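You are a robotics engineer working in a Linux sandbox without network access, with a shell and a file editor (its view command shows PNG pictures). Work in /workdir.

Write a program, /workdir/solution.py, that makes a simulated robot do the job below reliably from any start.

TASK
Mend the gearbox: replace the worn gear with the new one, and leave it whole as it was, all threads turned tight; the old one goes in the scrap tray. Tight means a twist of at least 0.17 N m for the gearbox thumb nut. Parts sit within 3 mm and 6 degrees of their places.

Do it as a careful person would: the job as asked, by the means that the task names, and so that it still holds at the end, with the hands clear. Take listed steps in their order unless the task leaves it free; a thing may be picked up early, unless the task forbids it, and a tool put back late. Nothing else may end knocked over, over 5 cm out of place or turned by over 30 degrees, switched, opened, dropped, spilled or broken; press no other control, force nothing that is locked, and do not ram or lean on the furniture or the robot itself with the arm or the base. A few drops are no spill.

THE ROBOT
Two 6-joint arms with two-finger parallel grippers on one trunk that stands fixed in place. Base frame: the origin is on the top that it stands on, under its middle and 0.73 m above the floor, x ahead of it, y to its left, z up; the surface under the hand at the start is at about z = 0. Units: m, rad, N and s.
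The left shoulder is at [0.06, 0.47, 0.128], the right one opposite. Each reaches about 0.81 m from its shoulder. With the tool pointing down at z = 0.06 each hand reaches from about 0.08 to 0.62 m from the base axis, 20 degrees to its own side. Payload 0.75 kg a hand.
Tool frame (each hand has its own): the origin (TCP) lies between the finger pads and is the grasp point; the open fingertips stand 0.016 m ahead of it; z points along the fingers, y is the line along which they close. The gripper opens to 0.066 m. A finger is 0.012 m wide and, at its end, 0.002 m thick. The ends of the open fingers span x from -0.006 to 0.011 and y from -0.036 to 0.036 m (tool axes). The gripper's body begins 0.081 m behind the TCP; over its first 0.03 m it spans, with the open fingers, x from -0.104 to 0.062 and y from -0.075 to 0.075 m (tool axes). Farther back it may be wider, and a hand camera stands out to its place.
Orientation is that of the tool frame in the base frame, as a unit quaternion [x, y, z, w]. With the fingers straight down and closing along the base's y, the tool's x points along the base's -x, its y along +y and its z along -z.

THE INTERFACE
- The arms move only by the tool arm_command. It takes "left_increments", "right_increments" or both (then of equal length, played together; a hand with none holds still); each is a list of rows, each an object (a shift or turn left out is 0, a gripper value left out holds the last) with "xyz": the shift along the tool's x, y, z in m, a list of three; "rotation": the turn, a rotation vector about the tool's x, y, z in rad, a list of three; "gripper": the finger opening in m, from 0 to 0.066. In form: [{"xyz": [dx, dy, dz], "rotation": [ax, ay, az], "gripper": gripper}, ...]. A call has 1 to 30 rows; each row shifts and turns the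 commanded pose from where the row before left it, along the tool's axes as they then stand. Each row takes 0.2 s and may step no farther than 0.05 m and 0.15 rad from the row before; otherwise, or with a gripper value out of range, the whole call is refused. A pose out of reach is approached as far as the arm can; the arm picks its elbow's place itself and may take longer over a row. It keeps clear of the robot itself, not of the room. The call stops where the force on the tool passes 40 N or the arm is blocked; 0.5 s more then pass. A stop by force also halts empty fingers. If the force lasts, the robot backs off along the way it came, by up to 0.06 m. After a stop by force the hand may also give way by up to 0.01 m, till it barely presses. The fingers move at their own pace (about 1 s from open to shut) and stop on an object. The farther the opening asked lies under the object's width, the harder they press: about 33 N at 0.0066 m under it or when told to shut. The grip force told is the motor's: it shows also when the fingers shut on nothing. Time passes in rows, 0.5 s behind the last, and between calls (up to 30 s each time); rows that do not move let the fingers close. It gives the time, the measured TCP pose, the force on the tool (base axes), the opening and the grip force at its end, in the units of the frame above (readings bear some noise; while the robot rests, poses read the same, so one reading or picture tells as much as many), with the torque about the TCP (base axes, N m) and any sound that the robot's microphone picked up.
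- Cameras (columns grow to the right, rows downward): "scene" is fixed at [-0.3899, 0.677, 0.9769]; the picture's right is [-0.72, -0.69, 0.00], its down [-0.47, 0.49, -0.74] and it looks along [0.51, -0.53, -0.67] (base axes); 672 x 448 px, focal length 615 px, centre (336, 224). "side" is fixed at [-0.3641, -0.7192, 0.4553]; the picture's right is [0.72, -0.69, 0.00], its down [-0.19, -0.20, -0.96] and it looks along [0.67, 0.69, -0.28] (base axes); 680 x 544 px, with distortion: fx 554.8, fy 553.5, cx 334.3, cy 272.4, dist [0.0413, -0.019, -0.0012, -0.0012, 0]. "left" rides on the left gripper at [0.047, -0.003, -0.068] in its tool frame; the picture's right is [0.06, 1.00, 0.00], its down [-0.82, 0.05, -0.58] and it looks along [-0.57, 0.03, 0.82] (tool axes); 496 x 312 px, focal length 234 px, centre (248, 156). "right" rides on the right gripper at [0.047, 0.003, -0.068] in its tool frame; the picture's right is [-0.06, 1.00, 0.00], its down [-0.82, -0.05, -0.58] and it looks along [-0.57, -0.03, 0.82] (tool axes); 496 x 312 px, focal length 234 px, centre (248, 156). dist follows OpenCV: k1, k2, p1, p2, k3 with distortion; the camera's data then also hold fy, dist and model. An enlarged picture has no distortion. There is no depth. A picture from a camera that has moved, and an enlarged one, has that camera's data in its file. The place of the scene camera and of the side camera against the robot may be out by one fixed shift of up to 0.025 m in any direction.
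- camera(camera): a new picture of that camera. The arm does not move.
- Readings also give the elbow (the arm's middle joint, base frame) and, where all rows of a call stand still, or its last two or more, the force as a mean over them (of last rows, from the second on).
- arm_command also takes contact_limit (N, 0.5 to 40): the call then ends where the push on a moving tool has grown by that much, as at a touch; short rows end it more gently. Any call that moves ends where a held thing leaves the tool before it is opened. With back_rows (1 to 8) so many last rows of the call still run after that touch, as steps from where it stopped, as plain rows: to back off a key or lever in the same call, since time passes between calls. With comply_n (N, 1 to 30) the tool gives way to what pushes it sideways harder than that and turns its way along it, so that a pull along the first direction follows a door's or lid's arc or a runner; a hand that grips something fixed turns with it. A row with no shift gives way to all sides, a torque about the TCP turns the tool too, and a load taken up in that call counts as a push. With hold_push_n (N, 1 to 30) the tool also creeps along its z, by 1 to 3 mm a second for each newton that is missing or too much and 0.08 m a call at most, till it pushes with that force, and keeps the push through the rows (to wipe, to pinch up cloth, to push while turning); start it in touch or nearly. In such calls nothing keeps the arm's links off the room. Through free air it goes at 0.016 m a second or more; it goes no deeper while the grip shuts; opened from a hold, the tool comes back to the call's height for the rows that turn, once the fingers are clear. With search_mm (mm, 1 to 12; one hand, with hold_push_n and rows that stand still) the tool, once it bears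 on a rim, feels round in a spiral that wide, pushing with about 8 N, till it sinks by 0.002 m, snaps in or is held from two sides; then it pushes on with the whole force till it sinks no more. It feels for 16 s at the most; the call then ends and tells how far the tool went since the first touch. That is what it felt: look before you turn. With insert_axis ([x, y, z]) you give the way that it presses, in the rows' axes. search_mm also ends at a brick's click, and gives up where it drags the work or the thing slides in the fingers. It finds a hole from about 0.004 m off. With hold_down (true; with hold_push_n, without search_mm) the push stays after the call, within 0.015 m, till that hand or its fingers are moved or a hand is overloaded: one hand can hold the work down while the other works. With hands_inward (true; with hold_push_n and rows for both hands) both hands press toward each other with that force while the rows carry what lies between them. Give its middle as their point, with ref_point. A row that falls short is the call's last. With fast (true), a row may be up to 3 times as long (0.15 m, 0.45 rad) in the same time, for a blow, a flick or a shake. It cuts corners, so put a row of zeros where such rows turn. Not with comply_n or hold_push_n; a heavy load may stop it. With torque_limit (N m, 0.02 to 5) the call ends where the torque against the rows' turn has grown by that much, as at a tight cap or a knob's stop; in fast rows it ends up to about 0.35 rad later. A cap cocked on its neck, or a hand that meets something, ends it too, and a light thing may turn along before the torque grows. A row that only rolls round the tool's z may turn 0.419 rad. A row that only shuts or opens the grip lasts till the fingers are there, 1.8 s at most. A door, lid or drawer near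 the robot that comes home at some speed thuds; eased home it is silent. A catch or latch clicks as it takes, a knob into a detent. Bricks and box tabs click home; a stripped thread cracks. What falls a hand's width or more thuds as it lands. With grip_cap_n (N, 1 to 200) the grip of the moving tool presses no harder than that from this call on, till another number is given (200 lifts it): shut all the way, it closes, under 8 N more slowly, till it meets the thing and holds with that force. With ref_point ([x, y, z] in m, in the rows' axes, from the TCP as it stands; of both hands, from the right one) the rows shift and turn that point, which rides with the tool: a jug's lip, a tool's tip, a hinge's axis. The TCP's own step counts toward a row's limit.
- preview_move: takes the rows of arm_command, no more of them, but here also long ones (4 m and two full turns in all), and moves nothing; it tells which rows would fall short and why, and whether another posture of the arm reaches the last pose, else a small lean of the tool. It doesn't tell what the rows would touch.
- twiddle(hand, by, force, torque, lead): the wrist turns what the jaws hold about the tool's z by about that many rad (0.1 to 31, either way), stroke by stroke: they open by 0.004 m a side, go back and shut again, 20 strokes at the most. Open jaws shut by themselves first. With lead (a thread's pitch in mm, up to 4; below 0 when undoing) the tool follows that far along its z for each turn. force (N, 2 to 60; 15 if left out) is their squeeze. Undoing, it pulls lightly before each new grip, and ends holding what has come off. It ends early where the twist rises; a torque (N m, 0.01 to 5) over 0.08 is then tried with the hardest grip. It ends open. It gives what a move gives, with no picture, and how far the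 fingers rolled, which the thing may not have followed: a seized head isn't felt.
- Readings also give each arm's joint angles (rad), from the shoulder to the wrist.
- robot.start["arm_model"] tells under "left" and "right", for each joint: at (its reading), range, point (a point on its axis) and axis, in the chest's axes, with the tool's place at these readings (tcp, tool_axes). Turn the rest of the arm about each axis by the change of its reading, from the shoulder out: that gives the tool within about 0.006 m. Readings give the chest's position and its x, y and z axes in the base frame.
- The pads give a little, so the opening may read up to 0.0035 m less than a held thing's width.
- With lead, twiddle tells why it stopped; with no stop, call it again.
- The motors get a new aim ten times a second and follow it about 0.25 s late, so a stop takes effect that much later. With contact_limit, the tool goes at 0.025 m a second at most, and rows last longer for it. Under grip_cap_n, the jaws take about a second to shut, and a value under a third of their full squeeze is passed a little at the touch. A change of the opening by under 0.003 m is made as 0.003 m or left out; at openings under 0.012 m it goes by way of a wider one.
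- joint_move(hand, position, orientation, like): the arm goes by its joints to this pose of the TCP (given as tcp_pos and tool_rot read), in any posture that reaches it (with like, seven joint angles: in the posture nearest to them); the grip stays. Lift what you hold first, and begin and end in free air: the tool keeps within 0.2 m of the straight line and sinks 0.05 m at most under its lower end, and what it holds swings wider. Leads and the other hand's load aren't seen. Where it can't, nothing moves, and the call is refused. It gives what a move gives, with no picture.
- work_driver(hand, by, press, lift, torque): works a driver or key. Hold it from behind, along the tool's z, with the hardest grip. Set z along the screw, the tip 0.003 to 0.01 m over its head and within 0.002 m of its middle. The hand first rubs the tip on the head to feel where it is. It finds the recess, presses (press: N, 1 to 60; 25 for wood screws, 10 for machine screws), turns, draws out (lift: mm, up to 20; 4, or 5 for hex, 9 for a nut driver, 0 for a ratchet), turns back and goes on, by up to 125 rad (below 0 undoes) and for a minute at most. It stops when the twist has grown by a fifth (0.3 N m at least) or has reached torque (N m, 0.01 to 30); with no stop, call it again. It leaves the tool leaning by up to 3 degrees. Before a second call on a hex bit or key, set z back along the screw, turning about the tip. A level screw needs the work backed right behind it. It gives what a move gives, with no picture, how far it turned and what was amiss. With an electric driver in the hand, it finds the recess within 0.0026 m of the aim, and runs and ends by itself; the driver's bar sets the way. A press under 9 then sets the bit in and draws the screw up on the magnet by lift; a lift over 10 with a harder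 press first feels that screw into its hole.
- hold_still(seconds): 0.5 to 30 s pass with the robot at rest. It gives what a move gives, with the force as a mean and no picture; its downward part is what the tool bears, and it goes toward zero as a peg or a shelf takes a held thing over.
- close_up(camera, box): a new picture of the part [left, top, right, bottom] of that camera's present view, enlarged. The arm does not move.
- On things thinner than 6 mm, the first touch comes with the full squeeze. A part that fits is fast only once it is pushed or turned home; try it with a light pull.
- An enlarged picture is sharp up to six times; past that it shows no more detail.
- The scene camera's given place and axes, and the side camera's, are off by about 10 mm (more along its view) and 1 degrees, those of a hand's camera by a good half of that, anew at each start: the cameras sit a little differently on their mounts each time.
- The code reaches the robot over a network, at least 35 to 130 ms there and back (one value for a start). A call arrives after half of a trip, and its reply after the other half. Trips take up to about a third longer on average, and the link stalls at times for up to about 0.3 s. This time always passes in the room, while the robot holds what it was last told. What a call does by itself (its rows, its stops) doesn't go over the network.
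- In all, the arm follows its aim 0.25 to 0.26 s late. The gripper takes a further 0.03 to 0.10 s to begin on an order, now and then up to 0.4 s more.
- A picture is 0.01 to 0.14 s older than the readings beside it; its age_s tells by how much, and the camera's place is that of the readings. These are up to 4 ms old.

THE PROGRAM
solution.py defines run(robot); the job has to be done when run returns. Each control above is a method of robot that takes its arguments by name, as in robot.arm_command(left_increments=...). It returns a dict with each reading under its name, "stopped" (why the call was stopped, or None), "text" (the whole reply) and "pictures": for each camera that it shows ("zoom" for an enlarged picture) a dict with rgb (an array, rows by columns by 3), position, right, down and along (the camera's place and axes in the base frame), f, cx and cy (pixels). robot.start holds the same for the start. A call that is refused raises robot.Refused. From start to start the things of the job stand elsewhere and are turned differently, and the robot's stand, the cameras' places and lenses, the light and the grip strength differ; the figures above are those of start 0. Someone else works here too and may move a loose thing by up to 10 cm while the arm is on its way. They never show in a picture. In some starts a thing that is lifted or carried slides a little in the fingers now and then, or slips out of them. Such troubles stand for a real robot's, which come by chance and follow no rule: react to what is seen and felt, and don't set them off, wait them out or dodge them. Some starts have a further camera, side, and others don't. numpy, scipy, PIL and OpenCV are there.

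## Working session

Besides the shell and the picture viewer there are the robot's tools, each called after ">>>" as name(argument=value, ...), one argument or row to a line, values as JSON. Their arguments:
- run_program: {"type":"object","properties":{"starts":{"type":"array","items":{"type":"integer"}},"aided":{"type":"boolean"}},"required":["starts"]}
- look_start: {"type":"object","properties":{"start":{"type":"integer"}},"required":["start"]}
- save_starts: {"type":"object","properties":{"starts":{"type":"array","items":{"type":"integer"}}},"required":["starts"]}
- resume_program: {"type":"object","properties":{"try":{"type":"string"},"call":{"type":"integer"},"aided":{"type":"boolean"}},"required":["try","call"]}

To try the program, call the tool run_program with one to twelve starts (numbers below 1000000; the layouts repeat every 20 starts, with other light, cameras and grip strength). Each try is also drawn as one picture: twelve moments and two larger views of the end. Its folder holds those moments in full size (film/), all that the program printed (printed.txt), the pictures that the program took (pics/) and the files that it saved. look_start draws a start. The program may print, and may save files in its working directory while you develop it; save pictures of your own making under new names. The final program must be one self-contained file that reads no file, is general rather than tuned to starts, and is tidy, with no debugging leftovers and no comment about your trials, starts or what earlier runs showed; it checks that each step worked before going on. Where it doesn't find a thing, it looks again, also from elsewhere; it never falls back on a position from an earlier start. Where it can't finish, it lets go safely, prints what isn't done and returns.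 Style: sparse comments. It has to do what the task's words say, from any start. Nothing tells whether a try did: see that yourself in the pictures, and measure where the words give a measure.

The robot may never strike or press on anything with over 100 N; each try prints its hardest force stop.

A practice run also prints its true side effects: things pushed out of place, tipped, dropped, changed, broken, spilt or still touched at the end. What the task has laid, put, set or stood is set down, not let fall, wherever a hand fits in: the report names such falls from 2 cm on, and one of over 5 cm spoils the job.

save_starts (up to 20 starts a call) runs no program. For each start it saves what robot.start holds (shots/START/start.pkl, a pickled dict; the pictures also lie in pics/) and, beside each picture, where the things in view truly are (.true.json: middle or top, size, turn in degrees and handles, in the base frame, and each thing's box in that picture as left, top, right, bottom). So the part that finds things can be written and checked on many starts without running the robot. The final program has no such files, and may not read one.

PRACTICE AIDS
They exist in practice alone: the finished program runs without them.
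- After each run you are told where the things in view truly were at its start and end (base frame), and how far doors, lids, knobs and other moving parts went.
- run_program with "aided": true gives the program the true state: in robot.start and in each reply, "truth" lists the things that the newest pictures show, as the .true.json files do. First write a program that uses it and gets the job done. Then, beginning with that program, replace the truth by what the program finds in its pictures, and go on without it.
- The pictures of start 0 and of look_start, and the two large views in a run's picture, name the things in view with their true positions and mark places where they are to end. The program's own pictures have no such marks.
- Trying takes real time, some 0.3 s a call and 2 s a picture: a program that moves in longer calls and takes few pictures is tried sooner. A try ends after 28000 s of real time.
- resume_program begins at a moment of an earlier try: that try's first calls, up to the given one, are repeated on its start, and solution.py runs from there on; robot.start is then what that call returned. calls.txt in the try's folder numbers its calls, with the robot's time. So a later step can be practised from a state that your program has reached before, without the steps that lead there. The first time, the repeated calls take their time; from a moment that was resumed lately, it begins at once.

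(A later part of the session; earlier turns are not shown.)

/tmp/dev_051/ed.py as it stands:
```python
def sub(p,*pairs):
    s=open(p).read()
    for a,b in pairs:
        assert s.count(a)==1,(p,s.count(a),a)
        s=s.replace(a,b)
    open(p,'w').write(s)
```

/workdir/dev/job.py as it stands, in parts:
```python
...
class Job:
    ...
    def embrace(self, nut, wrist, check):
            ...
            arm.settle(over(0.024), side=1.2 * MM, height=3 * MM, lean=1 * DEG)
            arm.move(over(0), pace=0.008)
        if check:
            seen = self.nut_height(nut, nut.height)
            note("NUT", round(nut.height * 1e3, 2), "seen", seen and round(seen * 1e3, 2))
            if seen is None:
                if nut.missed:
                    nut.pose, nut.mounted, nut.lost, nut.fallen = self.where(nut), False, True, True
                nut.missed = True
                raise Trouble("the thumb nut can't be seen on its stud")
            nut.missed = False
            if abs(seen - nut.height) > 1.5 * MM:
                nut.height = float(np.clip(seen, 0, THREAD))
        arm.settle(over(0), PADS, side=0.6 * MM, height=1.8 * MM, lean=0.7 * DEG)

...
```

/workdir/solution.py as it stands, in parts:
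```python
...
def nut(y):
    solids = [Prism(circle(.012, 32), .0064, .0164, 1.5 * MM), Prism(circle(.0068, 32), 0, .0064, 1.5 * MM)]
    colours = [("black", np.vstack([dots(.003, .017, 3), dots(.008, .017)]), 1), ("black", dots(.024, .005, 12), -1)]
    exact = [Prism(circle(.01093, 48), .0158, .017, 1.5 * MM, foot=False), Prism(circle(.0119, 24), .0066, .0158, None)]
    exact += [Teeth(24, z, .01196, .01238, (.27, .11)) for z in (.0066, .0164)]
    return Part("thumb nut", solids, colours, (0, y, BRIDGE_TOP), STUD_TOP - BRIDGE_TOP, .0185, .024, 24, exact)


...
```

```bash
cd /workdir; python3 - <<'E'
import glob,re,numpy as np,collections
S=[]
for f in sorted(glob.glob('runs/03[1-7]*/log.txt')+glob.glob('runs/04[1-7]*/log.txt')+glob.glob('runs/056*/log.txt')):
    step=None
    for l in open(f):
        if l.startswith('=== STEP'): step=l[9:40].strip()
        if l.startswith(' look'):
            w=l.split(); at=[float(x) for x in re.findall(r'at \[([^\]]*)\]',l)[0].split()]; su=[float(x) for x in re.findall(r'surprise \[([^\]]*)\]',l)[0].split()]
            S.append((float(w[4]),int(w[5]),f[5:-8],w[1],step,at,su))
a=np.array([s[0] for s in S]); near=np.array([abs(s[5][0])<30 and abs(s[5][1])<110 and s[5][2]<165 for s in S])
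print(len(a),near.sum(),np.percentile(a[near],[0.1,.5,1,2,5,10,50]))
print(np.histogram(a[near],np.arange(0,1.01,.05))[0])
for s in S:
    if .3<s[0]<.5 and abs(s[5][0])<30 and abs(s[5][1])<110 and s[5][2]<165: print(s[:5],s[5],s[6][:3])
E
grep -n "def locate" -A48 dev/vis.py
```

```text
4992 4140 [0.34278 0.42    0.46    0.49    0.5395  0.57    0.77   ]
[   0    0    1    0    0    3    1    4   23   54  166  363  230  383
  451  823 1154  437   47    0]
(0.49, 128, '031_start188', '207', '7 fit the middle gear call 186') [-0.3, 1.1, 77.6] [0.3, -0.5, 0.1]
(0.48, 124, '031_start190', '245', '7 fit the middle gear call 224') [0.0, -0.4, 77.4] [0.4, 0.4, 0.0]
(0.48, 157, '031_start195', '166', '5 lay the worn gear in the scra') [2.3, 38.2, 72.5] [-0.0, -0.8, 0.3]
(0.47, 93, '031_start195', '209', '6 fit the new gear call 183 clo') [-0.5, 34.8, 127.9] [-1.0, 2.0, 1.6]
(0.46, 127, '031_start195', '219', '6 fit the new gear call 183 clo') [0.2, 35.6, 69.3] [-0.3, -0.5, 0.2]
(0.49, 167, '031_start196', '166', '5 lay the worn gear in the scra') [0.4, 36.5, 73.4] [-0.2, -0.5, -0.1]
(0.49, 158, '031_start198', '142', '5 lay the worn gear in the scra') [0.3, 36.0, 73.5] [-0.1, 0.7, -0.3]
(0.49, 138, '031_start199', '140', '4 take off the middle gear call') [0.8, -0.1, 87.9] [0.6, 0.0, -0.2]
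(0.47, 112, '031_start199', '247', '7 fit the middle gear call 222') [-0.1, -1.0, 78.4] [0.1, 1.1, -0.3]
(0.44, 154, '035_start205', '285', 't1off trial call 268 clock 450.') [0.3, 0.7, 147.2] [-0.3, 0.6, -0.4]
(0.46, 167, '035_start209', '195', 't0on trial call 178 clock 312.5') [-0.3, 0.0, 144.4] [1.0, -2.0, -0.3]
(0.46, 164, '035_start209', '588', 't3off trial call 569 clock 823.') [1.6, 1.2, 150.2] [-0.1, -0.2, -0.6]
(0.48, 139, '035_start210', '146', 't0off trial call 142 clock 273.') [-0.9, -0.5, 82.0] [0.1, 0.2, -0.2]
(0.46, 132, '035_start210', '167', 't0off trial call 142 clock 273.') [1.4, -0.2, 85.3] [0.2, -0.3, -0.3]
(0.44, 114, '035_start210', '225', 't0on trial call 179 clock 320.9') [-0.3, 0.5, 78.7] [0.4, -0.0, 0.1]
(0.46, 133, '035_start210', '233', 't1off trial call 229 clock 378.') [-1.0, 0.5, 86.2] [0.5, 0.0, -0.2]
(0.48, 138, '035_start210', '247', 't1off trial call 229 clock 378.') [0.0, -0.1, 83.9] [0.3, -0.1, -0.5]
(0.48, 167, '035_start210', '259', 't1off trial call 229 clock 378.') [-0.4, 0.3, 145.5] [-0.6, 0.6, 0.8]
(0.48, 138, '035_start210', '264', 't1off trial call 229 clock 378.') [-0.7, -0.6, 84.3] [0.4, -0.0, -0.3]
(0.49, 161, '035_start212', '154', 't0off trial call 136 clock 255.') [-0.7, -0.1, 148.7] [-0.4, 0.2, -0.1]
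(0.43, 133, '035_start212', '191', 't0on trial call 171 clock 299.8') [-1.8, 0.6, 144.9] [0.3, 1.2, -0.4]
(0.46, 118, '035_start212', '373', 't1on trial call 293 clock 460.4') [-0.1, 0.0, 78.5] [-0.0, 0.5, 0.3]
(0.47, 161, '035_start215', '158', 't0off trial call 141 clock 265.') [0.2, 1.2, 143.0] [-0.5, 1.1, -0.6]
(0.44, 154, '035_start215', '293', 't1off trial call 275 clock 472.') [-1.1, 1.3, 146.7] [-0.6, 0.1, -0.1]
(0.48, 167, '035_start215', '538', 't3off trial call 519 clock 797.') [0.1, 0.7, 145.3] [-0.7, 0.6, -1.1]
(0.49, 74, '035_start216', '554', 't3on trial call 514 clock 707.3') [0.8, -0.9, 130.1] [1.8, 0.5, 1.7]
(0.41, 106, '035_start216', '568', 't3on trial call 514 clock 707.3') [0.0, -0.4, 78.3] [-0.2, 0.5, -0.0]
(0.49, 143, '036_start219', '140', '4 take off the middle gear call') [1.1, 0.9, 87.9] [0.6, 0.3, -0.3]
(0.48, 123, '036_start219', '375', '7 fit the middle gear call 349') [0.3, -1.3, 77.7] [-0.3, 0.8, -0.6]
(0.42, 121, '036_start220', '131', '4 take off the middle gear call') [0.6, -0.1, 82.7] [0.2, -0.1, 0.2]
(0.48, 175, '036_start220', '143', '5 lay the worn gear in the scra') [-0.8, 37.0, 111.2] [-0.5, 0.5, -1.1]
(0.47, 149, '036_start220', '145', '5 lay the worn gear in the scra') [1.4, 35.9, 73.6] [0.2, 0.8, -0.2]
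(0.43, 91, '036_start220', '192', '6 fit the new gear call 161 clo') [-0.5, 35.1, 110.0] [0.6, -1.4, 0.3]
(0.47, 122, '036_start220', '198', '6 fit the new gear call 161 clo') [-0.0, 37.3, 70.1] [0.6, -0.3, -0.6]
(0.34, 87, '036_start220', '218', '7 fit the middle gear call 201') [-0.2, -0.2, 78.9] [0.6, 0.5, 0.1]
(0.36, 91, '036_start220', '240', '7 fit the middle gear call 201') [-0.4, -0.1, 79.1] [0.8, 0.2, 0.0]
(0.49, 150, '036_start223', '143', '4 take off the middle gear call') [0.7, -1.4, 123.9] [0.3, 0.1, 0.1]
(0.47, 137, '036_start223', '145', '4 take off the middle gear call') [0.3, 1.1, 83.0] [-0.2, -0.6, 0.1]
(0.45, 110, '036_start223', '197', '6 fit the new gear call 178 clo') [-0.1, 36.1, 69.9] [-0.0, -0.6, 0.3]
(0.45, 120, '036_start223', '221', '7 fit the middle gear call 200') [0.3, -0.5, 79.2] [0.0, 0.1, 0.2]
(0.47, 137, '036_start224', '149', '4 take off the middle gear call') [-0.3, -0.7, 84.6] [-0.1, -0.0, -0.2]
(0.45, 115, '036_start224', '245', '7 fit the middle gear call 224') [0.5, -1.1, 78.3] [-0.2, 1.0, 0.1]
(0.48, 177, '036_start225', '154', '5 lay the worn gear in the scra') [-0.5, 35.3, 108.7] [-0.5, 0.3, 0.0]
(0.42, 144, '036_start225', '156', '5 lay the worn gear in the scra') [-1.1, 35.1, 73.8] [-0.3, 1.8, 0.3]
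(0.49, 79, '036_start227', '068', '1 take off the thumb nut call 3') [0.8, 89.3, 108.5] [0.1, 0.1, 0.3]
(0.49, 114, '036_start227', '248', '6 fit the new gear call 230 clo') [-0.3, 35.5, 69.2] [0.3, 0.0, 0.1]
(0.46, 115, '036_start227', '312', '7 fit the middle gear call 250') [-0.1, 0.2, 79.2] [-0.1, -0.1, -0.3]
(0.43, 159, '037_start229', '192', '5 lay the worn gear in the scra') [-0.0, 35.6, 74.9] [-0.3, -0.9, -0.1]
(0.4, 115, '037_start230', '134', '4 take off the middle gear call') [-0.2, -0.7, 84.5] [0.5, 0.0, -0.5]
(0.48, 164, '037_start230', '149', '5 lay the worn gear in the scra') [0.0, 35.5, 74.6] [0.5, -0.2, -0.3]
(0.44, 128, '037_start230', '203', '6 fit the new gear call 165 clo') [0.4, 36.4, 68.6] [-0.0, -0.0, -0.0]
(0.4, 102, '037_start230', '226', '7 fit the middle gear call 206') [-0.6, 0.9, 79.0] [0.3, 0.7, -0.0]
(0.49, 133, '037_start234', '202', '7 fit the middle gear call 183') [-0.1, 0.8, 78.1] [0.1, -0.4, -0.3]
(0.42, 139, '037_start235', '148', '5 lay the worn gear in the scra') [0.9, 39.0, 74.4] [-0.1, -0.6, 0.3]
(0.4, 81, '037_start235', '214', '6 fit the new gear call 163 clo') [1.0, 38.0, 67.0] [-0.6, -0.6, 0.1]
(0.48, 127, '037_start237', '202', '6 fit the new gear call 183 clo') [0.3, 36.2, 69.4] [-0.1, -0.6, 0.2]
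(0.46, 174, '037_start237', '259', '7 fit the middle gear call 205') [-0.3, -0.1, 146.3] [0.4, 1.7, -0.3]
(0.47, 127, '037_start237', '355', '7 fit the middle gear call 205') [-0.8, -0.6, 77.4] [0.7, -0.2, 0.6]
(0.49, 141, '037_start239', '227', '6 fit the new gear call 183 clo') [0.1, 36.2, 67.5] [0.4, -0.4, 0.5]
(0.45, 112, '037_start239', '247', '7 fit the middle gear call 229') [-0.2, -1.1, 78.1] [0.6, 0.4, -0.4]
(0.46, 134, '037_start240', '149', '4 take off the middle gear call') [-0.1, -0.2, 84.5] [0.1, -0.4, 0.2]
(0.46, 104, '037_start240', '225', '6 fit the new gear call 183 clo') [0.5, 34.6, 108.3] [0.8, -0.2, -0.1]
(0.46, 150, '037_start240', '230', '6 fit the new gear call 183 clo') [0.4, 36.2, 68.0] [-0.3, -0.3, 0.3]
(0.39, 99, '037_start240', '255', '7 fit the middle gear call 233') [-0.3, 1.1, 81.7] [0.3, 0.7, 0.1]
(0.41, 121, '047_start253', '282', 't1on trial call 259 clock 445.0') [0.8, -18.5, 142.2] [-3.6, -1.0, -0.6]
(0.41, 114, '047_start253', '284', 't1on trial call 259 clock 445.0') [-0.2, -19.7, 101.3] [0.8, 0.5, -0.0]
(0.48, 182, '047_start253', '367', 't2on trial call 346 clock 563.3') [-0.0, -21.0, 136.6] [0.4, 0.5, 0.1]
(0.47, 176, '047_start257', '430', 't3off trial call 410 clock 715.') [-0.2, -18.0, 137.6] [-0.4, 0.1, 0.2]
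(0.47, 175, '047_start261', '187', 't0on trial call 167 clock 297.8') [-0.0, -19.6, 138.5] [-0.1, -0.4, 0.1]
(0.48, 179, '047_start261', '298', 't1on trial call 278 clock 457.9') [0.2, -18.4, 138.8] [0.2, -0.4, -0.4]
(0.48, 181, '047_start261', '358', 't2off trial call 339 clock 547.') [0.7, -18.1, 138.3] [-0.4, -0.9, 0.1]
(0.45, 171, '047_start261', '398', 't2on trial call 379 clock 610.0') [0.3, -17.6, 138.0] [-0.1, -0.3, -0.3]
(0.48, 182, '047_start263', '187', 't0on trial call 169 clock 315.7') [-2.0, -20.2, 140.1] [0.7, -0.3, -1.3]
(0.44, 165, '047_start263', '590', 't4off trial call 572 clock 1093') [-1.7, -18.3, 140.2] [0.2, 0.3, 0.3]
(0.42, 147, '047_start264', '481', 't3on trial call 461 clock 771.9') [-0.0, 18.3, 137.8] [0.5, 1.0, 2.1]
(0.38, 143, '056_start265', '190', 't3 trial call 165 clock 271.7 r') [1.0, 88.8, 129.2] [-0.6, 4.4, -0.4]
(0.4, 52, '056_start265', '192', 't3 trial call 165 clock 271.7 r') [0.1, 91.4, 128.4] [0.6, -0.6, 0.5]
(0.43, 64, '056_start265', '195', 't3 trial call 165 clock 271.7 r') [0.4, 87.1, 117.7] [-0.2, -3.0, -0.2]
(0.39, 145, '056_start265', '200', 't3 trial call 165 clock 271.7 r') [-0.3, 89.5, 125.5] [0.6, 3.3, 0.0]
(0.41, 57, '056_start265', '202', 't3 trial call 165 clock 271.7 r') [0.4, 91.0, 125.2] [0.1, -3.2, 0.3]
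(0.42, 61, '056_start265', '205', 't3 trial call 165 clock 271.7 r') [0.3, 87.7, 116.5] [-0.1, -1.2, 1.4]
(0.42, 171, '056_start265', '210', 't3 trial call 165 clock 271.7 r') [0.4, 87.6, 135.1] [1.6, -0.2, 0.1]
316:def locate(view, shape, prior, cov, cover=None, rough=None, twists=(0,)):
317-    weight = np.linalg.inv(cov)
318-    guesses = [prior] + search(view, prior, rough or shape, cov, cover)
319-    fits = [refine(view, shape, cover, X @ spin(a), prior, cov) for X in guesses for a in twists]
320-    return max(fits, key=lambda f: f.hits - gap(prior, f.X) @ weight @ gap(prior, f.X))
321-
322-
323-def facing(X):
324-    """How squarely a thing's top faces the camera."""
325-    return -(X[..., :3, 2] * X[..., :3, 3]).sum(-1) / np.linalg.norm(X[..., :3, 3], axis=-1)
326-
327-
328-def colouring(view, X, patches):
329-    """How well the (colour, points, weight) patches of a thing match the picture, for each of many poses."""
330-    score = 0
331-    for name, points, weight in patches:
332-        uv = view.project(points @ X[:, :3, :3].swapaxes(1, 2) + X[:, None, :3, 3])
333-        score = score + weight * (view.sample(view.tint(name), uv) * view.inside(uv, 0)).mean(1)
334-    return score
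335-
336-
337-def rate(view, X, patches, shape, blur):
338-    """How well a thing's colours and upper edges match the picture, for each of many poses."""
339-    score = colouring(view, X, patches)
340-    if shape:
341-        E = outline(shape, np.array([0, 0, 1.0]))
342-        E = E[::max(1, len(E) // 60)]
343-        a, b = (view.project(P @ X[:, :3, :3].swapaxes(1, 2) + X[:, None, :3, 3])
344-                for P in (E[:, :3], E[:, :3] + MM * E[:, 3:]))
345-        n = (b - a)[..., ::-1] * [-1, 1] / (np.linalg.norm(b - a, axis=2)[..., None] + 1e-9)
346-        score = score + 1.5 * view.agreement(a, n, blur).mean(1)
347-    return score
348-
349-
350-def sweep(view, eye, places, patches, shape=None, blur=1, cover=None, keep=4):
351-    """Those of many places that match best, with their scores."""
352-    score = np.full(len(places), np.nan)
353-    for i in range(0, len(places), 8000):
354-        X = inv(eye) @ places[i:i + 8000]
355-        shown = (X[:, 2, 3] > 0.03) & view.inside(view.project(X[:, :3, 3]))
356-        if cover is not None:
357-            shown[shown] = ~cover(X[shown, :3, 3])
358-        if shown.any():
359-            score[i + np.flatnonzero(shown)] = rate(view, X[shown], patches, shape, blur)
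360-    found, places, score = [], places[np.isfinite(score)], score[np.isfinite(score)]
361-    while len(found) < keep and len(score):
362-        i = np.argmax(score)
363-        found.append((places[i], score[i]))
364-        others = apart(places[:, :3, 3], places[i, :3, 3]) > 0.02
```

```bash
cd /workdir; python3 - <<'E'
import sys; sys.path.insert(0,'dev')
from ed import sub
sub('dev/job.py',
('''                nut.missed = True
''','''                nut.missed = self.case_lost = True
'''))
E
python3 dev/build.py final; python3 dev/mock.py 0 7 2>&1 | tail -4; cp solution.py dev/final_057.py; diff dev/final_051.py solution.py
```

```text
unused in edges {'eye'}
unused in hides {'margin', 'eye'}
never used: []
long lines: [] lines 1770
The gearbox is mended.
0 t 561 calls 232 pics 113 far 0.536 room (np.float64(0.0144), 97, array([0.265, 0.155, 0.022])) short [] l:thumb(90,120) r:thumb(0,-149) l:bridge(150,90) l:middle(90,10) l:worn(0,178) r:new(90,-59)
The gearbox is mended.
7 t 523 calls 220 pics 107 far 0.545 room (np.float64(0.0065), 234, array([0.175, 0.063, 0.036])) short [] r:thumb(90,20) r:thumb(90,-89) r:bridge(150,-19) r:middle(50,-159) r:worn(0,178)
516c516
<         self.pose, self.lost, self.fallen, self.tries = None, False, False, 0
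---
>         self.pose, self.lost, self.fallen, self.missed, self.tries = None, False, False, False, 0
1542c1542,1546
<                 raise Trouble("the thumb nut can't be seen")
---
>                 if nut.missed:
>                     nut.pose, nut.mounted, nut.lost, nut.fallen = self.where(nut), False, True, True
>                 nut.missed = self.case_lost = True
>                 raise Trouble("the thumb nut can't be seen on its stud")
>             nut.missed = False
1557c1561
<         """Pulls lightly, and sees whether the nut comes along."""
---
>         """Pulls lightly, and sees whether the nut comes along, up its stud or aside."""
1562c1566,1572
<         if seen is not None and seen > THREAD + 1.5 * MM:
---
>         if seen is None:
>             T = self.see(nut, arm.here() @ pose(UP * nut.grip, downward(0)), spread(2, 1, 2.5, .7, 2, .1))
>             off = np.zeros(3) if T is None else gap(self.seat(nut, THREAD), T)
>             if off[2] > 1.5 * MM or np.linalg.norm(off[:2]) > 3 * MM:
>                 nut.pose, nut.mounted = T, False
>                 return True
>         elif seen > THREAD + 1.5 * MM:
```

>>> run_program(
  starts=[424,425,426,427,428,429,430,431,432,433,434,435],
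)

```text
start 424: the program ran to its end; ended at 748 s after 438 calls; force stops 0; side effects: none; picture: runs/057_start424/film.png
truly, at the start (base frame, m): output gear middle [0.175, -0.001, 0.048], turned -90.0 degrees; new gear middle [0.248, -0.208, 0.014], turned 92.0 degrees; middle gear middle [0.175, 0.035, 0.058], turned -90.0 degrees; bearing bridge middle [0.175, 0.035, 0.077], turned -90.0 degrees; gearbox thumb nut middle [0.175, 0.123, 0.089], turned -90.0 degrees; gearbox thumb nut middle [0.175, -0.053, 0.089], turned -90.0 degrees; worn gear middle [0.175, 0.071, 0.053], turned -90.0 degrees; scrap top [0.175, 0.213, 0.013], turned -90.0 degrees; gearbox case middle [0.2, 0.035, 0.049], turned -90.0 degrees; gearbox board middle [0.21, 0.035, 0.005], turned -90.0 degrees; gearbox leaflet middle [0.488, 0.035, 0.133], turned -91.0 degrees; scrap tray middle [0.175, 0.213, 0.02], turned -90.0 degrees; dust cloth middle [0.351, 0.424, 0.001], its own corners [[0.218, 0.56, 0.002], [0.214, 0.3, 0.001], [0.477, 0.293, 0.001], [0.48, 0.553, 0.002]], 100% lying open
truly, at the end (base frame, m): output gear middle [0.175, -0.002, 0.048], turned -91.0 degrees; new gear middle [0.177, 0.07, 0.053], turned 100.0 degrees; middle gear middle [0.176, 0.035, 0.058], turned -89.0 degrees; bearing bridge middle [0.176, 0.034, 0.077], turned -91.0 degrees; gearbox thumb nut middle [0.177, 0.122, 0.089], turned 42.0 degrees; gearbox thumb nut middle [0.174, -0.054, 0.089], turned 37.0 degrees; worn gear middle [0.176, 0.207, 0.023], turned -81.0 degrees; scrap top [0.175, 0.211, 0.013], turned -90.0 degrees; dust cloth middle [0.351, 0.424, 0.001], its own corners [[0.218, 0.56, 0.002], [0.214, 0.3, 0.001], [0.477, 0.293, 0.001], [0.48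, 0.553, 0.002]], 100% lying open; scrap tray middle [0.175, 0.211, 0.02], turned -90.0 degrees; gearbox leaflet middle [0.488, 0.035, 0.133], turned -91.0 degrees; gearbox case middle [0.201, 0.034, 0.049], turned -91.0 degrees
Trying again: stopped in row 9 (left hand): the held thing left the tool
Trying again: stopped in row 5 (left hand): the held thing left the tool
The gearbox is mended.

start 425: the program ran to its end; ended at 678 s after 401 calls; force stops 0; side effects: none; picture: runs/057_start425/film.png
truly, at the start (base frame, m): output gear middle [0.175, -0.051, 0.048], turned -90.0 degrees; new gear middle [0.292, -0.212, 0.019], turned 25.0 degrees; middle gear middle [0.175, -0.015, 0.058], turned -90.0 degrees; bearing bridge middle [0.175, -0.015, 0.077], turned -90.0 degrees; gearbox thumb nut middle [0.175, 0.073, 0.089], turned -90.0 degrees; gearbox thumb nut middle [0.175, -0.103, 0.089], turned -90.0 degrees; worn gear middle [0.175, 0.021, 0.053], turned -90.0 degrees; scrap top [0.175, 0.163, 0.013], turned -90.0 degrees; gearbox leaflet middle [0.476, -0.034, 0.133], turned -91.0 degrees; gearbox case middle [0.2, -0.015, 0.049], turned -90.0 degrees; gearbox board middle [0.21, -0.015, 0.005], turned -90.0 degrees; scrap tray middle [0.175, 0.163, 0.02], turned -90.0 degrees; dust cloth middle [0.351, 0.374, 0.001], its own corners [[0.218, 0.51, 0.002], [0.214, 0.25, 0.001], [0.477, 0.243, 0.001], [0.48, 0.503, 0.002]], 100% lying open
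truly, at the end (base frame, m): output gear middle [0.176, -0.048, 0.048], turned -89.0 degrees; new gear middle [0.175, 0.024, 0.053], turned 24.0 degrees; middle gear middle [0.175, -0.012, 0.058], turned -90.0 degrees; bearing bridge middle [0.175, -0.012, 0.077], turned -89.0 degrees; gearbox thumb nut middle [0.174, 0.076, 0.089], turned 44.0 degrees; gearbox thumb nut middle [0.176, -0.1, 0.089], turned 34.0 degrees; worn gear middle [0.178, 0.162, 0.023], turned -89.0 degrees; scrap top [0.175, 0.164, 0.013], turned -90.0 degrees; dust cloth middle [0.351, 0.374, 0.001], its own corners [[0.218, 0.51, 0.002], [0.214, 0.25, 0.001], [0.477, 0.243, 0.001], [0.48, 0.503, 0.002]], 100% lying open; scrap tray middle [0.175, 0.164, 0.02], turned -90.0 degrees; gearbox leaflet middle [0.476, -0.034, 0.133], turned -91.0 degrees
The gearbox is mended.

start 426: the program ran to its end; ended at 697 s after 392 calls; force stops 0; side effects: none; picture: runs/057_start426/film.png
truly, at the start (base frame, m): output gear middle [0.325, -0.101, 0.048], turned -90.0 degrees; new gear middle [0.341, -0.283, 0.019], turned 44.0 degrees; middle gear middle [0.325, -0.065, 0.058], turned -90.0 degrees; bearing bridge middle [0.325, -0.065, 0.077], turned -90.0 degrees; gearbox thumb nut middle [0.325, 0.023, 0.089], turned -90.0 degrees; gearbox thumb nut middle [0.325, -0.153, 0.089], turned -90.0 degrees; worn gear middle [0.325, -0.029, 0.053], turned -90.0 degrees; scrap top [0.325, 0.113, 0.013], turned -90.0 degrees; scrap tray middle [0.325, 0.113, 0.02], turned -90.0 degrees; gearbox case middle [0.35, -0.065, 0.049], turned -90.0 degrees; gearbox board middle [0.36, -0.065, 0.005], turned -90.0 degrees; gearbox leaflet middle [0.625, -0.057, 0.133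], turned -90.0 degrees; dust cloth middle [0.501, 0.324, 0.001], its own corners [[0.368, 0.46, 0.002], [0.364, 0.2, 0.001], [0.627, 0.193, 0.001], [0.63, 0.453, 0.002]], 100% lying open
truly, at the end (base frame, m): output gear middle [0.322, -0.098, 0.048], turned -90.0 degrees; new gear middle [0.323, -0.026, 0.053], turned 43.0 degrees; middle gear middle [0.323, -0.062, 0.058], turned -90.0 degrees; bearing bridge middle [0.322, -0.062, 0.077], turned -90.0 degrees; gearbox thumb nut middle [0.323, 0.026, 0.089], turned 42.0 degrees; gearbox thumb nut middle [0.322, -0.15, 0.089], turned 42.0 degrees; worn gear middle [0.327, 0.113, 0.023], turned -90.0 degrees; scrap top [0.325, 0.114, 0.013], turned -90.0 degrees; dust cloth middle [0.501, 0.324, 0.001], its own corners [[0.368, 0.46, 0.002], [0.364, 0.2, 0.001], [0.627, 0.193, 0.001], [0.63, 0.453, 0.002]], 100% lying open; scrap tray middle [0.325, 0.114, 0.02], turned -90.0 degrees; gearbox case middle [0.347, -0.062, 0.049], turned -90.0 degrees; gearbox board middle [0.36, -0.063, 0.005], turned -90.0 degrees
The gearbox is mended.

start 427: the program ran to its end; ended at 685 s after 406 calls; force stops 0; side effects: none; picture: runs/057_start427/film.png
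truly, at the start (base frame, m): output gear middle [0.175, -0.151, 0.048], turned -90.0 degrees; new gear middle [0.325, -0.299, 0.019], turned -1.0 degrees; middle gear middle [0.175, -0.115, 0.058], turned -90.0 degrees; bearing bridge middle [0.175, -0.115, 0.077], turned -90.0 degrees; gearbox thumb nut middle [0.175, -0.027, 0.089], turned -90.0 degrees; gearbox thumb nut middle [0.175, -0.203, 0.089], turned -90.0 degrees; worn gear middle [0.175, -0.079, 0.053], turned -90.0 degrees; scrap top [0.175, 0.063, 0.013], turned -90.0 degrees; scrap tray middle [0.175, 0.063, 0.02], turned -90.0 degrees; gearbox case middle [0.2, -0.115, 0.049], turned -90.0 degrees; gearbox leaflet middle [0.482, -0.097, 0.133], turned -92.0 degrees; gearbox board middle [0.21, -0.115, 0.005], turned -90.0 degrees; dust cloth middle [0.351, 0.274, 0.001], its own corners [[0.218, 0.41, 0.002], [0.214, 0.15, 0.001], [0.477, 0.143, 0.001], [0.48, 0.403, 0.002]], 100% lying open
truly, at the end (base frame, m): output gear middle [0.172, -0.152, 0.048], turned -89.0 degrees; new gear middle [0.171, -0.081, 0.053], turned 0.0 degrees; middle gear middle [0.172, -0.116, 0.058], turned -90.0 degrees; bearing bridge middle [0.171, -0.116, 0.077], turned -89.0 degrees; gearbox thumb nut middle [0.17, -0.028, 0.089], turned 37.0 degrees; gearbox thumb nut middle [0.172, -0.204, 0.089], turned 38.0 degrees; worn gear middle [0.176, 0.064, 0.023], turned -60.0 degrees; scrap top [0.175, 0.064, 0.013], turned -90.0 degrees; dust cloth middle [0.351, 0.274, 0.001], its own corners [[0.218, 0.41, 0.002], [0.214, 0.15, 0.001], [0.477, 0.143, 0.001], [0.48, 0.403, 0.002]], 100% lying open; gearbox leaflet middle [0.482, -0.097, 0.133], turned -92.0 degrees; gearbox board middle [0.211, -0.114,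 0.005], turned -90.0 degrees; gearbox case middle [0.196, -0.116, 0.049], turned -89.0 degrees; scrap tray middle [0.175, 0.064, 0.02], turned -90.0 degrees
Trying again: the thumb nut is not where it was
The gearbox is mended.

start 428: the program ran to its end; ended at 680 s after 400 calls; force stops 0; side effects: none; picture: runs/057_start428/film.png
truly, at the start (base frame, m): output gear middle [0.225, -0.101, 0.048], turned -90.0 degrees; new gear middle [0.341, -0.256, 0.019], turned 24.0 degrees; middle gear middle [0.225, -0.065, 0.058], turned -90.0 degrees; bearing bridge middle [0.225, -0.065, 0.077], turned -90.0 degrees; gearbox thumb nut middle [0.225, 0.023, 0.089], turned -90.0 degrees; gearbox thumb nut middle [0.225, -0.153, 0.089], turned -90.0 degrees; worn gear middle [0.225, -0.029, 0.053], turned -90.0 degrees; scrap top [0.225, 0.113, 0.013], turned -90.0 degrees; scrap tray middle [0.225, 0.113, 0.02], turned -90.0 degrees; gearbox case middle [0.25, -0.065, 0.049], turned -90.0 degrees; gearbox leaflet middle [0.532, -0.062, 0.133], turned -91.0 degrees; gearbox board middle [0.26, -0.065, 0.005], turned -90.0 degrees; dust cloth middle [0.401, 0.324, 0.001], its own corners [[0.268, 0.46, 0.002], [0.264, 0.2, 0.001], [0.527, 0.193, 0.001], [0.53, 0.453, 0.002]], 100% lying open
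truly, at the end (base frame, m): output gear middle [0.226, -0.099, 0.048], turned -91.0 degrees; new gear middle [0.227, -0.026, 0.053], turned 23.0 degrees; middle gear middle [0.226, -0.063, 0.058], turned -91.0 degrees; bearing bridge middle [0.227, -0.062, 0.077], turned -91.0 degrees; gearbox thumb nut middle [0.227, 0.025, 0.089], turned 41.0 degrees; gearbox thumb nut middle [0.225, -0.151, 0.089], turned 40.0 degrees; worn gear middle [0.227, 0.114, 0.023], turned -89.0 degrees; scrap top [0.226, 0.114, 0.013], turned -90.0 degrees; dust cloth middle [0.401, 0.324, 0.001], its own corners [[0.268, 0.46, 0.002], [0.264, 0.2, 0.001], [0.527, 0.193, 0.001], [0.53, 0.453, 0.002]], 100% lying open; scrap tray middle [0.226, 0.114, 0.02], turned -90.0 degrees; gearbox leaflet middle [0.532, -0.062, 0.133], turned -91.0 degrees; gearbox case middle [0.251, -0.063, 0.049], turned -91.0 degrees; gearbox board middle [0.261, -0.062, 0.005], turned -90.0 degrees
The gearbox is mended.

start 429: the program ran to its end; ended at 728 s after 421 calls; force stops 0; side effects: none; picture: runs/057_start429/film.png
truly, at the start (base frame, m): output gear middle [0.225, -0.101, 0.048], turned -90.0 degrees; new gear middle [0.375, -0.238, 0.019], turned -29.0 degrees; middle gear middle [0.225, -0.065, 0.058], turned -90.0 degrees; bearing bridge middle [0.225, -0.065, 0.077], turned -90.0 degrees; gearbox thumb nut middle [0.225, 0.023, 0.089], turned -90.0 degrees; gearbox thumb nut middle [0.225, -0.153, 0.089], turned -90.0 degrees; worn gear middle [0.225, -0.029, 0.053], turned -90.0 degrees; scrap top [0.225, 0.113, 0.013], turned -90.0 degrees; gearbox case middle [0.25, -0.065, 0.049], turned -90.0 degrees; scrap tray middle [0.225, 0.113, 0.02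], turned -90.0 degrees; gearbox board middle [0.26, -0.065, 0.005], turned -90.0 degrees; gearbox leaflet middle [0.534, -0.078, 0.133], turned -91.0 degrees; dust cloth middle [0.401, 0.324, 0.001], its own corners [[0.268, 0.46, 0.002], [0.264, 0.2, 0.001], [0.527, 0.193, 0.001], [0.53, 0.453, 0.002]], 100% lying open
truly, at the end (base frame, m): output gear middle [0.223, -0.1, 0.048], turned -91.0 degrees; new gear middle [0.224, -0.029, 0.053], turned -29.0 degrees; middle gear middle [0.224, -0.065, 0.058], turned -91.0 degrees; bearing bridge middle [0.224, -0.064, 0.077], turned -91.0 degrees; gearbox thumb nut middle [0.224, 0.023, 0.089], turned 36.0 degrees; gearbox thumb nut middle [0.223, -0.153, 0.089], turned 44.0 degrees; worn gear middle [0.226, 0.112, 0.023], turned -90.0 degrees; scrap top [0.225, 0.113, 0.013], turned -90.0 degrees; dust cloth middle [0.401, 0.324, 0.001], its own corners [[0.268, 0.46, 0.002], [0.264, 0.2, 0.001], [0.527, 0.193, 0.001], [0.53, 0.453, 0.002]], 100% lying open; scrap tray middle [0.225, 0.113, 0.02], turned -90.0 degrees; gearbox leaflet middle [0.534, -0.078, 0.133], turned -91.0 degrees; gearbox board middle [0.26, -0.065, 0.005], turned -90.0 degrees; gearbox case middle [0.249, -0.065, 0.049], turned -91.0 degrees
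Trying again: stopped in row 7 (right hand): the held thing left the tool
Trying again: stopped in row 13 (right hand): the held thing left the tool
The gearbox is mended.

start 430: the program ran to its end; ended at 744 s after 427 calls; force stops 0; side effects: none; picture: runs/057_start430/film.png
truly, at the start (base frame, m): output gear middle [0.325, -0.001, 0.048], turned -90.0 degrees; new gear middle [0.474, -0.16, 0.019], turned -100.0 degrees; middle gear middle [0.325, 0.035, 0.058], turned -90.0 degrees; bearing bridge middle [0.325, 0.035, 0.077], turned -90.0 degrees; gearbox thumb nut middle [0.325, 0.123, 0.089], turned -90.0 degrees; gearbox thumb nut middle [0.325, -0.053, 0.089], turned -90.0 degrees; worn gear middle [0.325, 0.071, 0.053], turned -90.0 degrees; scrap top [0.325, 0.213, 0.013], turned -90.0 degrees; gearbox case middle [0.35, 0.035, 0.049], turned -90.0 degrees; gearbox board middle [0.36, 0.035, 0.005], turned -90.0 degrees; scrap tray middle [0.325, 0.213, 0.02], turned -90.0 degrees; gearbox leaflet middle [0.636, 0.058, 0.133], turned -90.0 degrees; dust cloth middle [0.501, 0.424, 0.001], its own corners [[0.368, 0.56, 0.002], [0.364, 0.3, 0.001], [0.627, 0.293, 0.001], [0.63, 0.553, 0.002]], 100% lying open
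truly, at the end (base frame, m): output gear middle [0.327, -0.003, 0.048], turned -90.0 degrees; new gear middle [0.327, 0.069, 0.053], turned -105.0 degrees; middle gear middle [0.327, 0.033, 0.058], turned -90.0 degrees; bearing bridge middle [0.327, 0.032, 0.077], turned -90.0 degrees; gearbox thumb nut middle [0.327, 0.12, 0.089], turned 50.0 degrees; gearbox thumb nut middle [0.327, -0.056, 0.089], turned 42.0 degrees; worn gear middle [0.327, 0.212, 0.023], turned -91.0 degrees; scrap top [0.326, 0.212, 0.013], turned -90.0 degrees; dust cloth middle [0.501, 0.424, 0.001], its own corners [[0.368, 0.56, 0.002], [0.364, 0.3, 0.001], [0.627, 0.293, 0.001], [0.63, 0.553, 0.002]], 100% lying open; scrap tray middle [0.326, 0.212, 0.02], turned -90.0 degrees; gearbox case middle [0.352, 0.032, 0.049], turned -90.0 degrees; gearbox board middle [0.361, 0.034, 0.005], turned -90.0 degrees
The gearbox is mended.

start 431: the program ran to its end; ended at 681 s after 382 calls; force stops 0; side effects: none; picture: runs/057_start431/film.png
truly, at the start (base frame, m): output gear middle [0.275, -0.201, 0.048], turned -90.0 degrees; new gear middle [0.424, -0.291, 0.019], turned 83.0 degrees; middle gear middle [0.275, -0.165, 0.058], turned -90.0 degrees; bearing bridge middle [0.275, -0.165, 0.077], turned -90.0 degrees; gearbox thumb nut middle [0.275, -0.077, 0.089], turned -90.0 degrees; gearbox thumb nut middle [0.275, -0.253, 0.089], turned -90.0 degrees; worn gear middle [0.275, -0.129, 0.053], turned -90.0 degrees; scrap top [0.275, 0.013, 0.013], turned -90.0 degrees; scrap tray middle [0.275, 0.013, 0.02], turned -90.0 degrees; gearbox case middle [0.3, -0.165, 0.049], turned -90.0 degrees; gearbox board middle [0.31, -0.165, 0.005], turned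 -90.0 degrees; gearbox leaflet middle [0.579, -0.2, 0.133], turned -88.0 degrees; dust cloth middle [0.451, 0.224, 0.001], its own corners [[0.318, 0.36, 0.002], [0.314, 0.1, 0.001], [0.577, 0.093, 0.001], [0.58, 0.353, 0.002]], 100% lying open
truly, at the end (base frame, m): output gear middle [0.274, -0.2, 0.048], turned -90.0 degrees; new gear middle [0.274, -0.128, 0.053], turned 82.0 degrees; middle gear middle [0.274, -0.164, 0.058], turned -90.0 degrees; bearing bridge middle [0.274, -0.165, 0.077], turned -91.0 degrees; gearbox thumb nut middle [0.275, -0.076, 0.089], turned 43.0 degrees; gearbox thumb nut middle [0.274, -0.252, 0.089], turned 39.0 degrees; worn gear middle [0.263, 0.027, 0.023], turned -90.0 degrees; scrap top [0.272, 0.016, 0.013], turned -92.0 degrees; dust cloth middle [0.451, 0.224, 0.001], its own corners [[0.318, 0.36, 0.002], [0.314, 0.1, 0.001], [0.577, 0.093, 0.001], [0.58, 0.353, 0.002]], 100% lying open; gearbox case middle [0.299, -0.164, 0.049], turned -90.0 degrees; gearbox board middle [0.311, -0.163, 0.005], turned -90.0 degrees; gearbox leaflet middle [0.579, -0.2, 0.133], turned -88.0 degrees; scrap tray middle [0.272, 0.016, 0.02], turned -92.0 degrees
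The gearbox is mended.

start 432: the program ran to its end; ended at 683 s after 398 calls; force stops 0; side effects: none; picture: runs/057_start432/film.png
truly, at the start (base frame, m): output gear middle [0.275, -0.051, 0.048], turned -90.0 degrees; new gear middle [0.35, -0.193, 0.019], turned 28.0 degrees; middle gear middle [0.275, -0.015, 0.058], turned -90.0 degrees; bearing bridge middle [0.275, -0.015, 0.077], turned -90.0 degrees; gearbox thumb nut middle [0.275, 0.073, 0.089], turned -90.0 degrees; gearbox thumb nut middle [0.275, -0.103, 0.089], turned -90.0 degrees; worn gear middle [0.275, 0.021, 0.053], turned -90.0 degrees; scrap top [0.275, 0.163, 0.013], turned -90.0 degrees; gearbox case middle [0.3, -0.015, 0.049], turned -90.0 degrees; gearbox board middle [0.31, -0.015, 0.005], turned -90.0 degrees; scrap tray middle [0.275, 0.163, 0.02], turned -90.0 degrees; gearbox leaflet middle [0.574, 0.008, 0.133], turned -89.0 degrees; dust cloth middle [0.451, 0.374, 0.001], its own corners [[0.318, 0.51, 0.002], [0.314, 0.25, 0.001], [0.577, 0.243, 0.001], [0.58, 0.503, 0.002]], 100% lying open
truly, at the end (base frame, m): output gear middle [0.278, -0.046, 0.048], turned -88.0 degrees; new gear middle [0.277, 0.026, 0.053], turned 30.0 degrees; middle gear middle [0.278, -0.01, 0.058], turned -88.0 degrees; bearing bridge middle [0.278, -0.009, 0.077], turned -88.0 degrees; gearbox thumb nut middle [0.275, 0.078, 0.089], turned 42.0 degrees; gearbox thumb nut middle [0.28, -0.098, 0.089], turned 41.0 degrees; worn gear middle [0.276, 0.165, 0.023], turned -90.0 degrees; scrap top [0.276, 0.166, 0.013], turned -90.0 degrees; dust cloth middle [0.451, 0.374, 0.001], its own corners [[0.318, 0.51, 0.002], [0.314, 0.25, 0.001], [0.577, 0.243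, 0.001], [0.58, 0.503, 0.002]], 100% lying open; scrap tray middle [0.276, 0.166, 0.02], turned -90.0 degrees; gearbox case middle [0.302, -0.009, 0.049], turned -88.0 degrees; gearbox board middle [0.311, -0.011, 0.005], turned -90.0 degrees
The gearbox is mended.

start 433: the program ran to its end; ended at 676 s after 393 calls; force stops 0; side effects: none; picture: runs/057_start433/film.png
truly, at the start (base frame, m): output gear middle [0.175, -0.101, 0.048], turned -90.0 degrees; new gear middle [0.305, -0.162, 0.019], turned -110.0 degrees; middle gear middle [0.175, -0.065, 0.058], turned -90.0 degrees; bearing bridge middle [0.175, -0.065, 0.077], turned -90.0 degrees; gearbox thumb nut middle [0.175, 0.023, 0.089], turned -90.0 degrees; gearbox thumb nut middle [0.175, -0.153, 0.089], turned -90.0 degrees; worn gear middle [0.175, -0.029, 0.053], turned -90.0 degrees; scrap top [0.175, 0.113, 0.013], turned -90.0 degrees; gearbox leaflet middle [0.48, -0.063, 0.133], turned -91.0 degrees; gearbox case middle [0.2, -0.065, 0.049], turned -90.0 degrees; gearbox board middle [0.21, -0.065, 0.005], turned -90.0 degrees; scrap tray middle [0.175, 0.113, 0.02], turned -90.0 degrees; dust cloth middle [0.351, 0.324, 0.001], its own corners [[0.218, 0.46, 0.002], [0.214, 0.2, 0.001], [0.477, 0.193, 0.001], [0.48, 0.453, 0.002]], 100% lying open
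truly, at the end (base frame, m): output gear middle [0.171, -0.101, 0.048], turned -90.0 degrees; new gear middle [0.171, -0.029, 0.053], turned -110.0 degrees; middle gear middle [0.171, -0.065, 0.058], turned -90.0 degrees; bearing bridge middle [0.17, -0.065, 0.077], turned -90.0 degrees; gearbox thumb nut middle [0.171, 0.023, 0.089], turned 41.0 degrees; gearbox thumb nut middle [0.171, -0.153, 0.089], turned 35.0 degrees; worn gear middle [0.176, 0.112, 0.023], turned -91.0 degrees; scrap top [0.175, 0.113, 0.013], turned -90.0 degrees; dust cloth middle [0.351, 0.324, 0.001], its own corners [[0.218, 0.46, 0.002], [0.214, 0.2, 0.001], [0.477, 0.193, 0.001], [0.48, 0.453, 0.002]], 100% lying open; gearbox leaflet middle [0.48, -0.063, 0.133], turned -91.0 degrees; scrap tray middle [0.175, 0.113, 0.02], turned -90.0 degrees; gearbox board middle [0.21, -0.065, 0.005], turned -90.0 degrees; gearbox case middle [0.196, -0.065, 0.049], turned -90.0 degrees
Trying again: the middle gear is not where it was
The gearbox is mended.

start 434: the program ran to its end; ended at 656 s after 369 calls; force stops 0; side effects: none; picture: runs/057_start434/film.png
truly, at the start (base frame, m): output gear middle [0.175, -0.151, 0.048], turned -90.0 degrees; new gear middle [0.292, -0.303, 0.019], turned 77.0 degrees; middle gear middle [0.175, -0.115, 0.058], turned -90.0 degrees; bearing bridge middle [0.175, -0.115, 0.077], turned -90.0 degrees; gearbox thumb nut middle [0.175, -0.027, 0.089], turned -90.0 degrees; gearbox thumb nut middle [0.175, -0.203, 0.089], turned -90.0 degrees; worn gear middle [0.175, -0.079, 0.053], turned -90.0 degrees; scrap top [0.175, 0.063, 0.013], turned -90.0 degrees; gearbox leaflet middle [0.475, -0.113, 0.133], turned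 -90.0 degrees; gearbox case middle [0.2, -0.115, 0.049], turned -90.0 degrees; gearbox board middle [0.21, -0.115, 0.005], turned -90.0 degrees; dust cloth middle [0.351, 0.274, 0.001], its own corners [[0.218, 0.41, 0.002], [0.214, 0.15, 0.001], [0.477, 0.143, 0.001], [0.48, 0.403, 0.002]], 100% lying open
truly, at the end (base frame, m): output gear middle [0.172, -0.15, 0.048], turned -90.0 degrees; new gear middle [0.173, -0.078, 0.053], turned 76.0 degrees; middle gear middle [0.172, -0.114, 0.058], turned -91.0 degrees; bearing bridge middle [0.172, -0.114, 0.077], turned -90.0 degrees; gearbox thumb nut middle [0.173, -0.026, 0.089], turned 67.0 degrees; gearbox thumb nut middle [0.171, -0.202, 0.089], turned 38.0 degrees; worn gear middle [0.177, 0.063, 0.023], turned -90.0 degrees; scrap top [0.175, 0.063, 0.013], turned -90.0 degrees; dust cloth middle [0.351, 0.274, 0.001], its own corners [[0.218, 0.41, 0.002], [0.214, 0.15, 0.001], [0.477, 0.143, 0.001], [0.48, 0.403, 0.002]], 100% lying open; gearbox leaflet middle [0.475, -0.113, 0.133], turned -90.0 degrees; gearbox board middle [0.211, -0.115, 0.005], turned -90.0 degrees; gearbox case middle [0.197, -0.114, 0.049], turned -90.0 degrees; scrap tray middle [0.175, 0.063, 0.02], turned -90.0 degrees
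The gearbox is mended.

start 435: the program ran to its end; ended at 757 s after 441 calls; force stops 0; side effects: none; picture: runs/057_start435/film.png
truly, at the start (base frame, m): output gear middle [0.325, -0.051, 0.048], turned -90.0 degrees; new gear middle [0.445, -0.183, 0.019], turned 161.0 degrees; middle gear middle [0.325, -0.015, 0.058], turned -90.0 degrees; bearing bridge middle [0.325, -0.015, 0.077], turned -90.0 degrees; gearbox thumb nut middle [0.325, 0.073, 0.089], turned -90.0 degrees; gearbox thumb nut middle [0.325, -0.103, 0.089], turned -90.0 degrees; worn gear middle [0.325, 0.021, 0.053], turned -90.0 degrees; scrap top [0.325, 0.163, 0.013], turned -90.0 degrees; gearbox case middle [0.35, -0.015, 0.049], turned -90.0 degrees; scrap tray middle [0.325, 0.163, 0.02], turned -90.0 degrees; gearbox board middle [0.36, -0.015, 0.005], turned -90.0 degrees; gearbox leaflet middle [0.632, -0.031, 0.133], turned -89.0 degrees; dust cloth middle [0.501, 0.374, 0.001], its own corners [[0.368, 0.51, 0.002], [0.364, 0.25, 0.001], [0.627, 0.243, 0.001], [0.63, 0.503, 0.002]], 100% lying open
truly, at the end (base frame, m): output gear middle [0.318, -0.048, 0.048], turned -92.0 degrees; new gear middle [0.32, 0.023, 0.053], turned 162.0 degrees; middle gear middle [0.319, -0.012, 0.058], turned -92.0 degrees; bearing bridge middle [0.319, -0.012, 0.077], turned -92.0 degrees; gearbox thumb nut middle [0.321, 0.076, 0.089], turned 26.0 degrees; gearbox thumb nut middle [0.317, -0.1, 0.089], turned 39.0 degrees; worn gear middle [0.327, 0.163, 0.023], turned -90.0 degrees; scrap top [0.325, 0.163, 0.013], turned -90.0 degrees; dust cloth middle [0.501, 0.374, 0.001], its own corners [[0.368, 0.51, 0.002], [0.364, 0.25, 0.001], [0.627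, 0.243, 0.001], [0.63, 0.503, 0.002]], 100% lying open; scrap tray middle [0.325, 0.163, 0.02], turned -90.0 degrees; gearbox case middle [0.344, -0.013, 0.049], turned -91.0 degrees; gearbox board middle [0.36, -0.015, 0.005], turned -90.0 degrees
The gearbox is mended.
```

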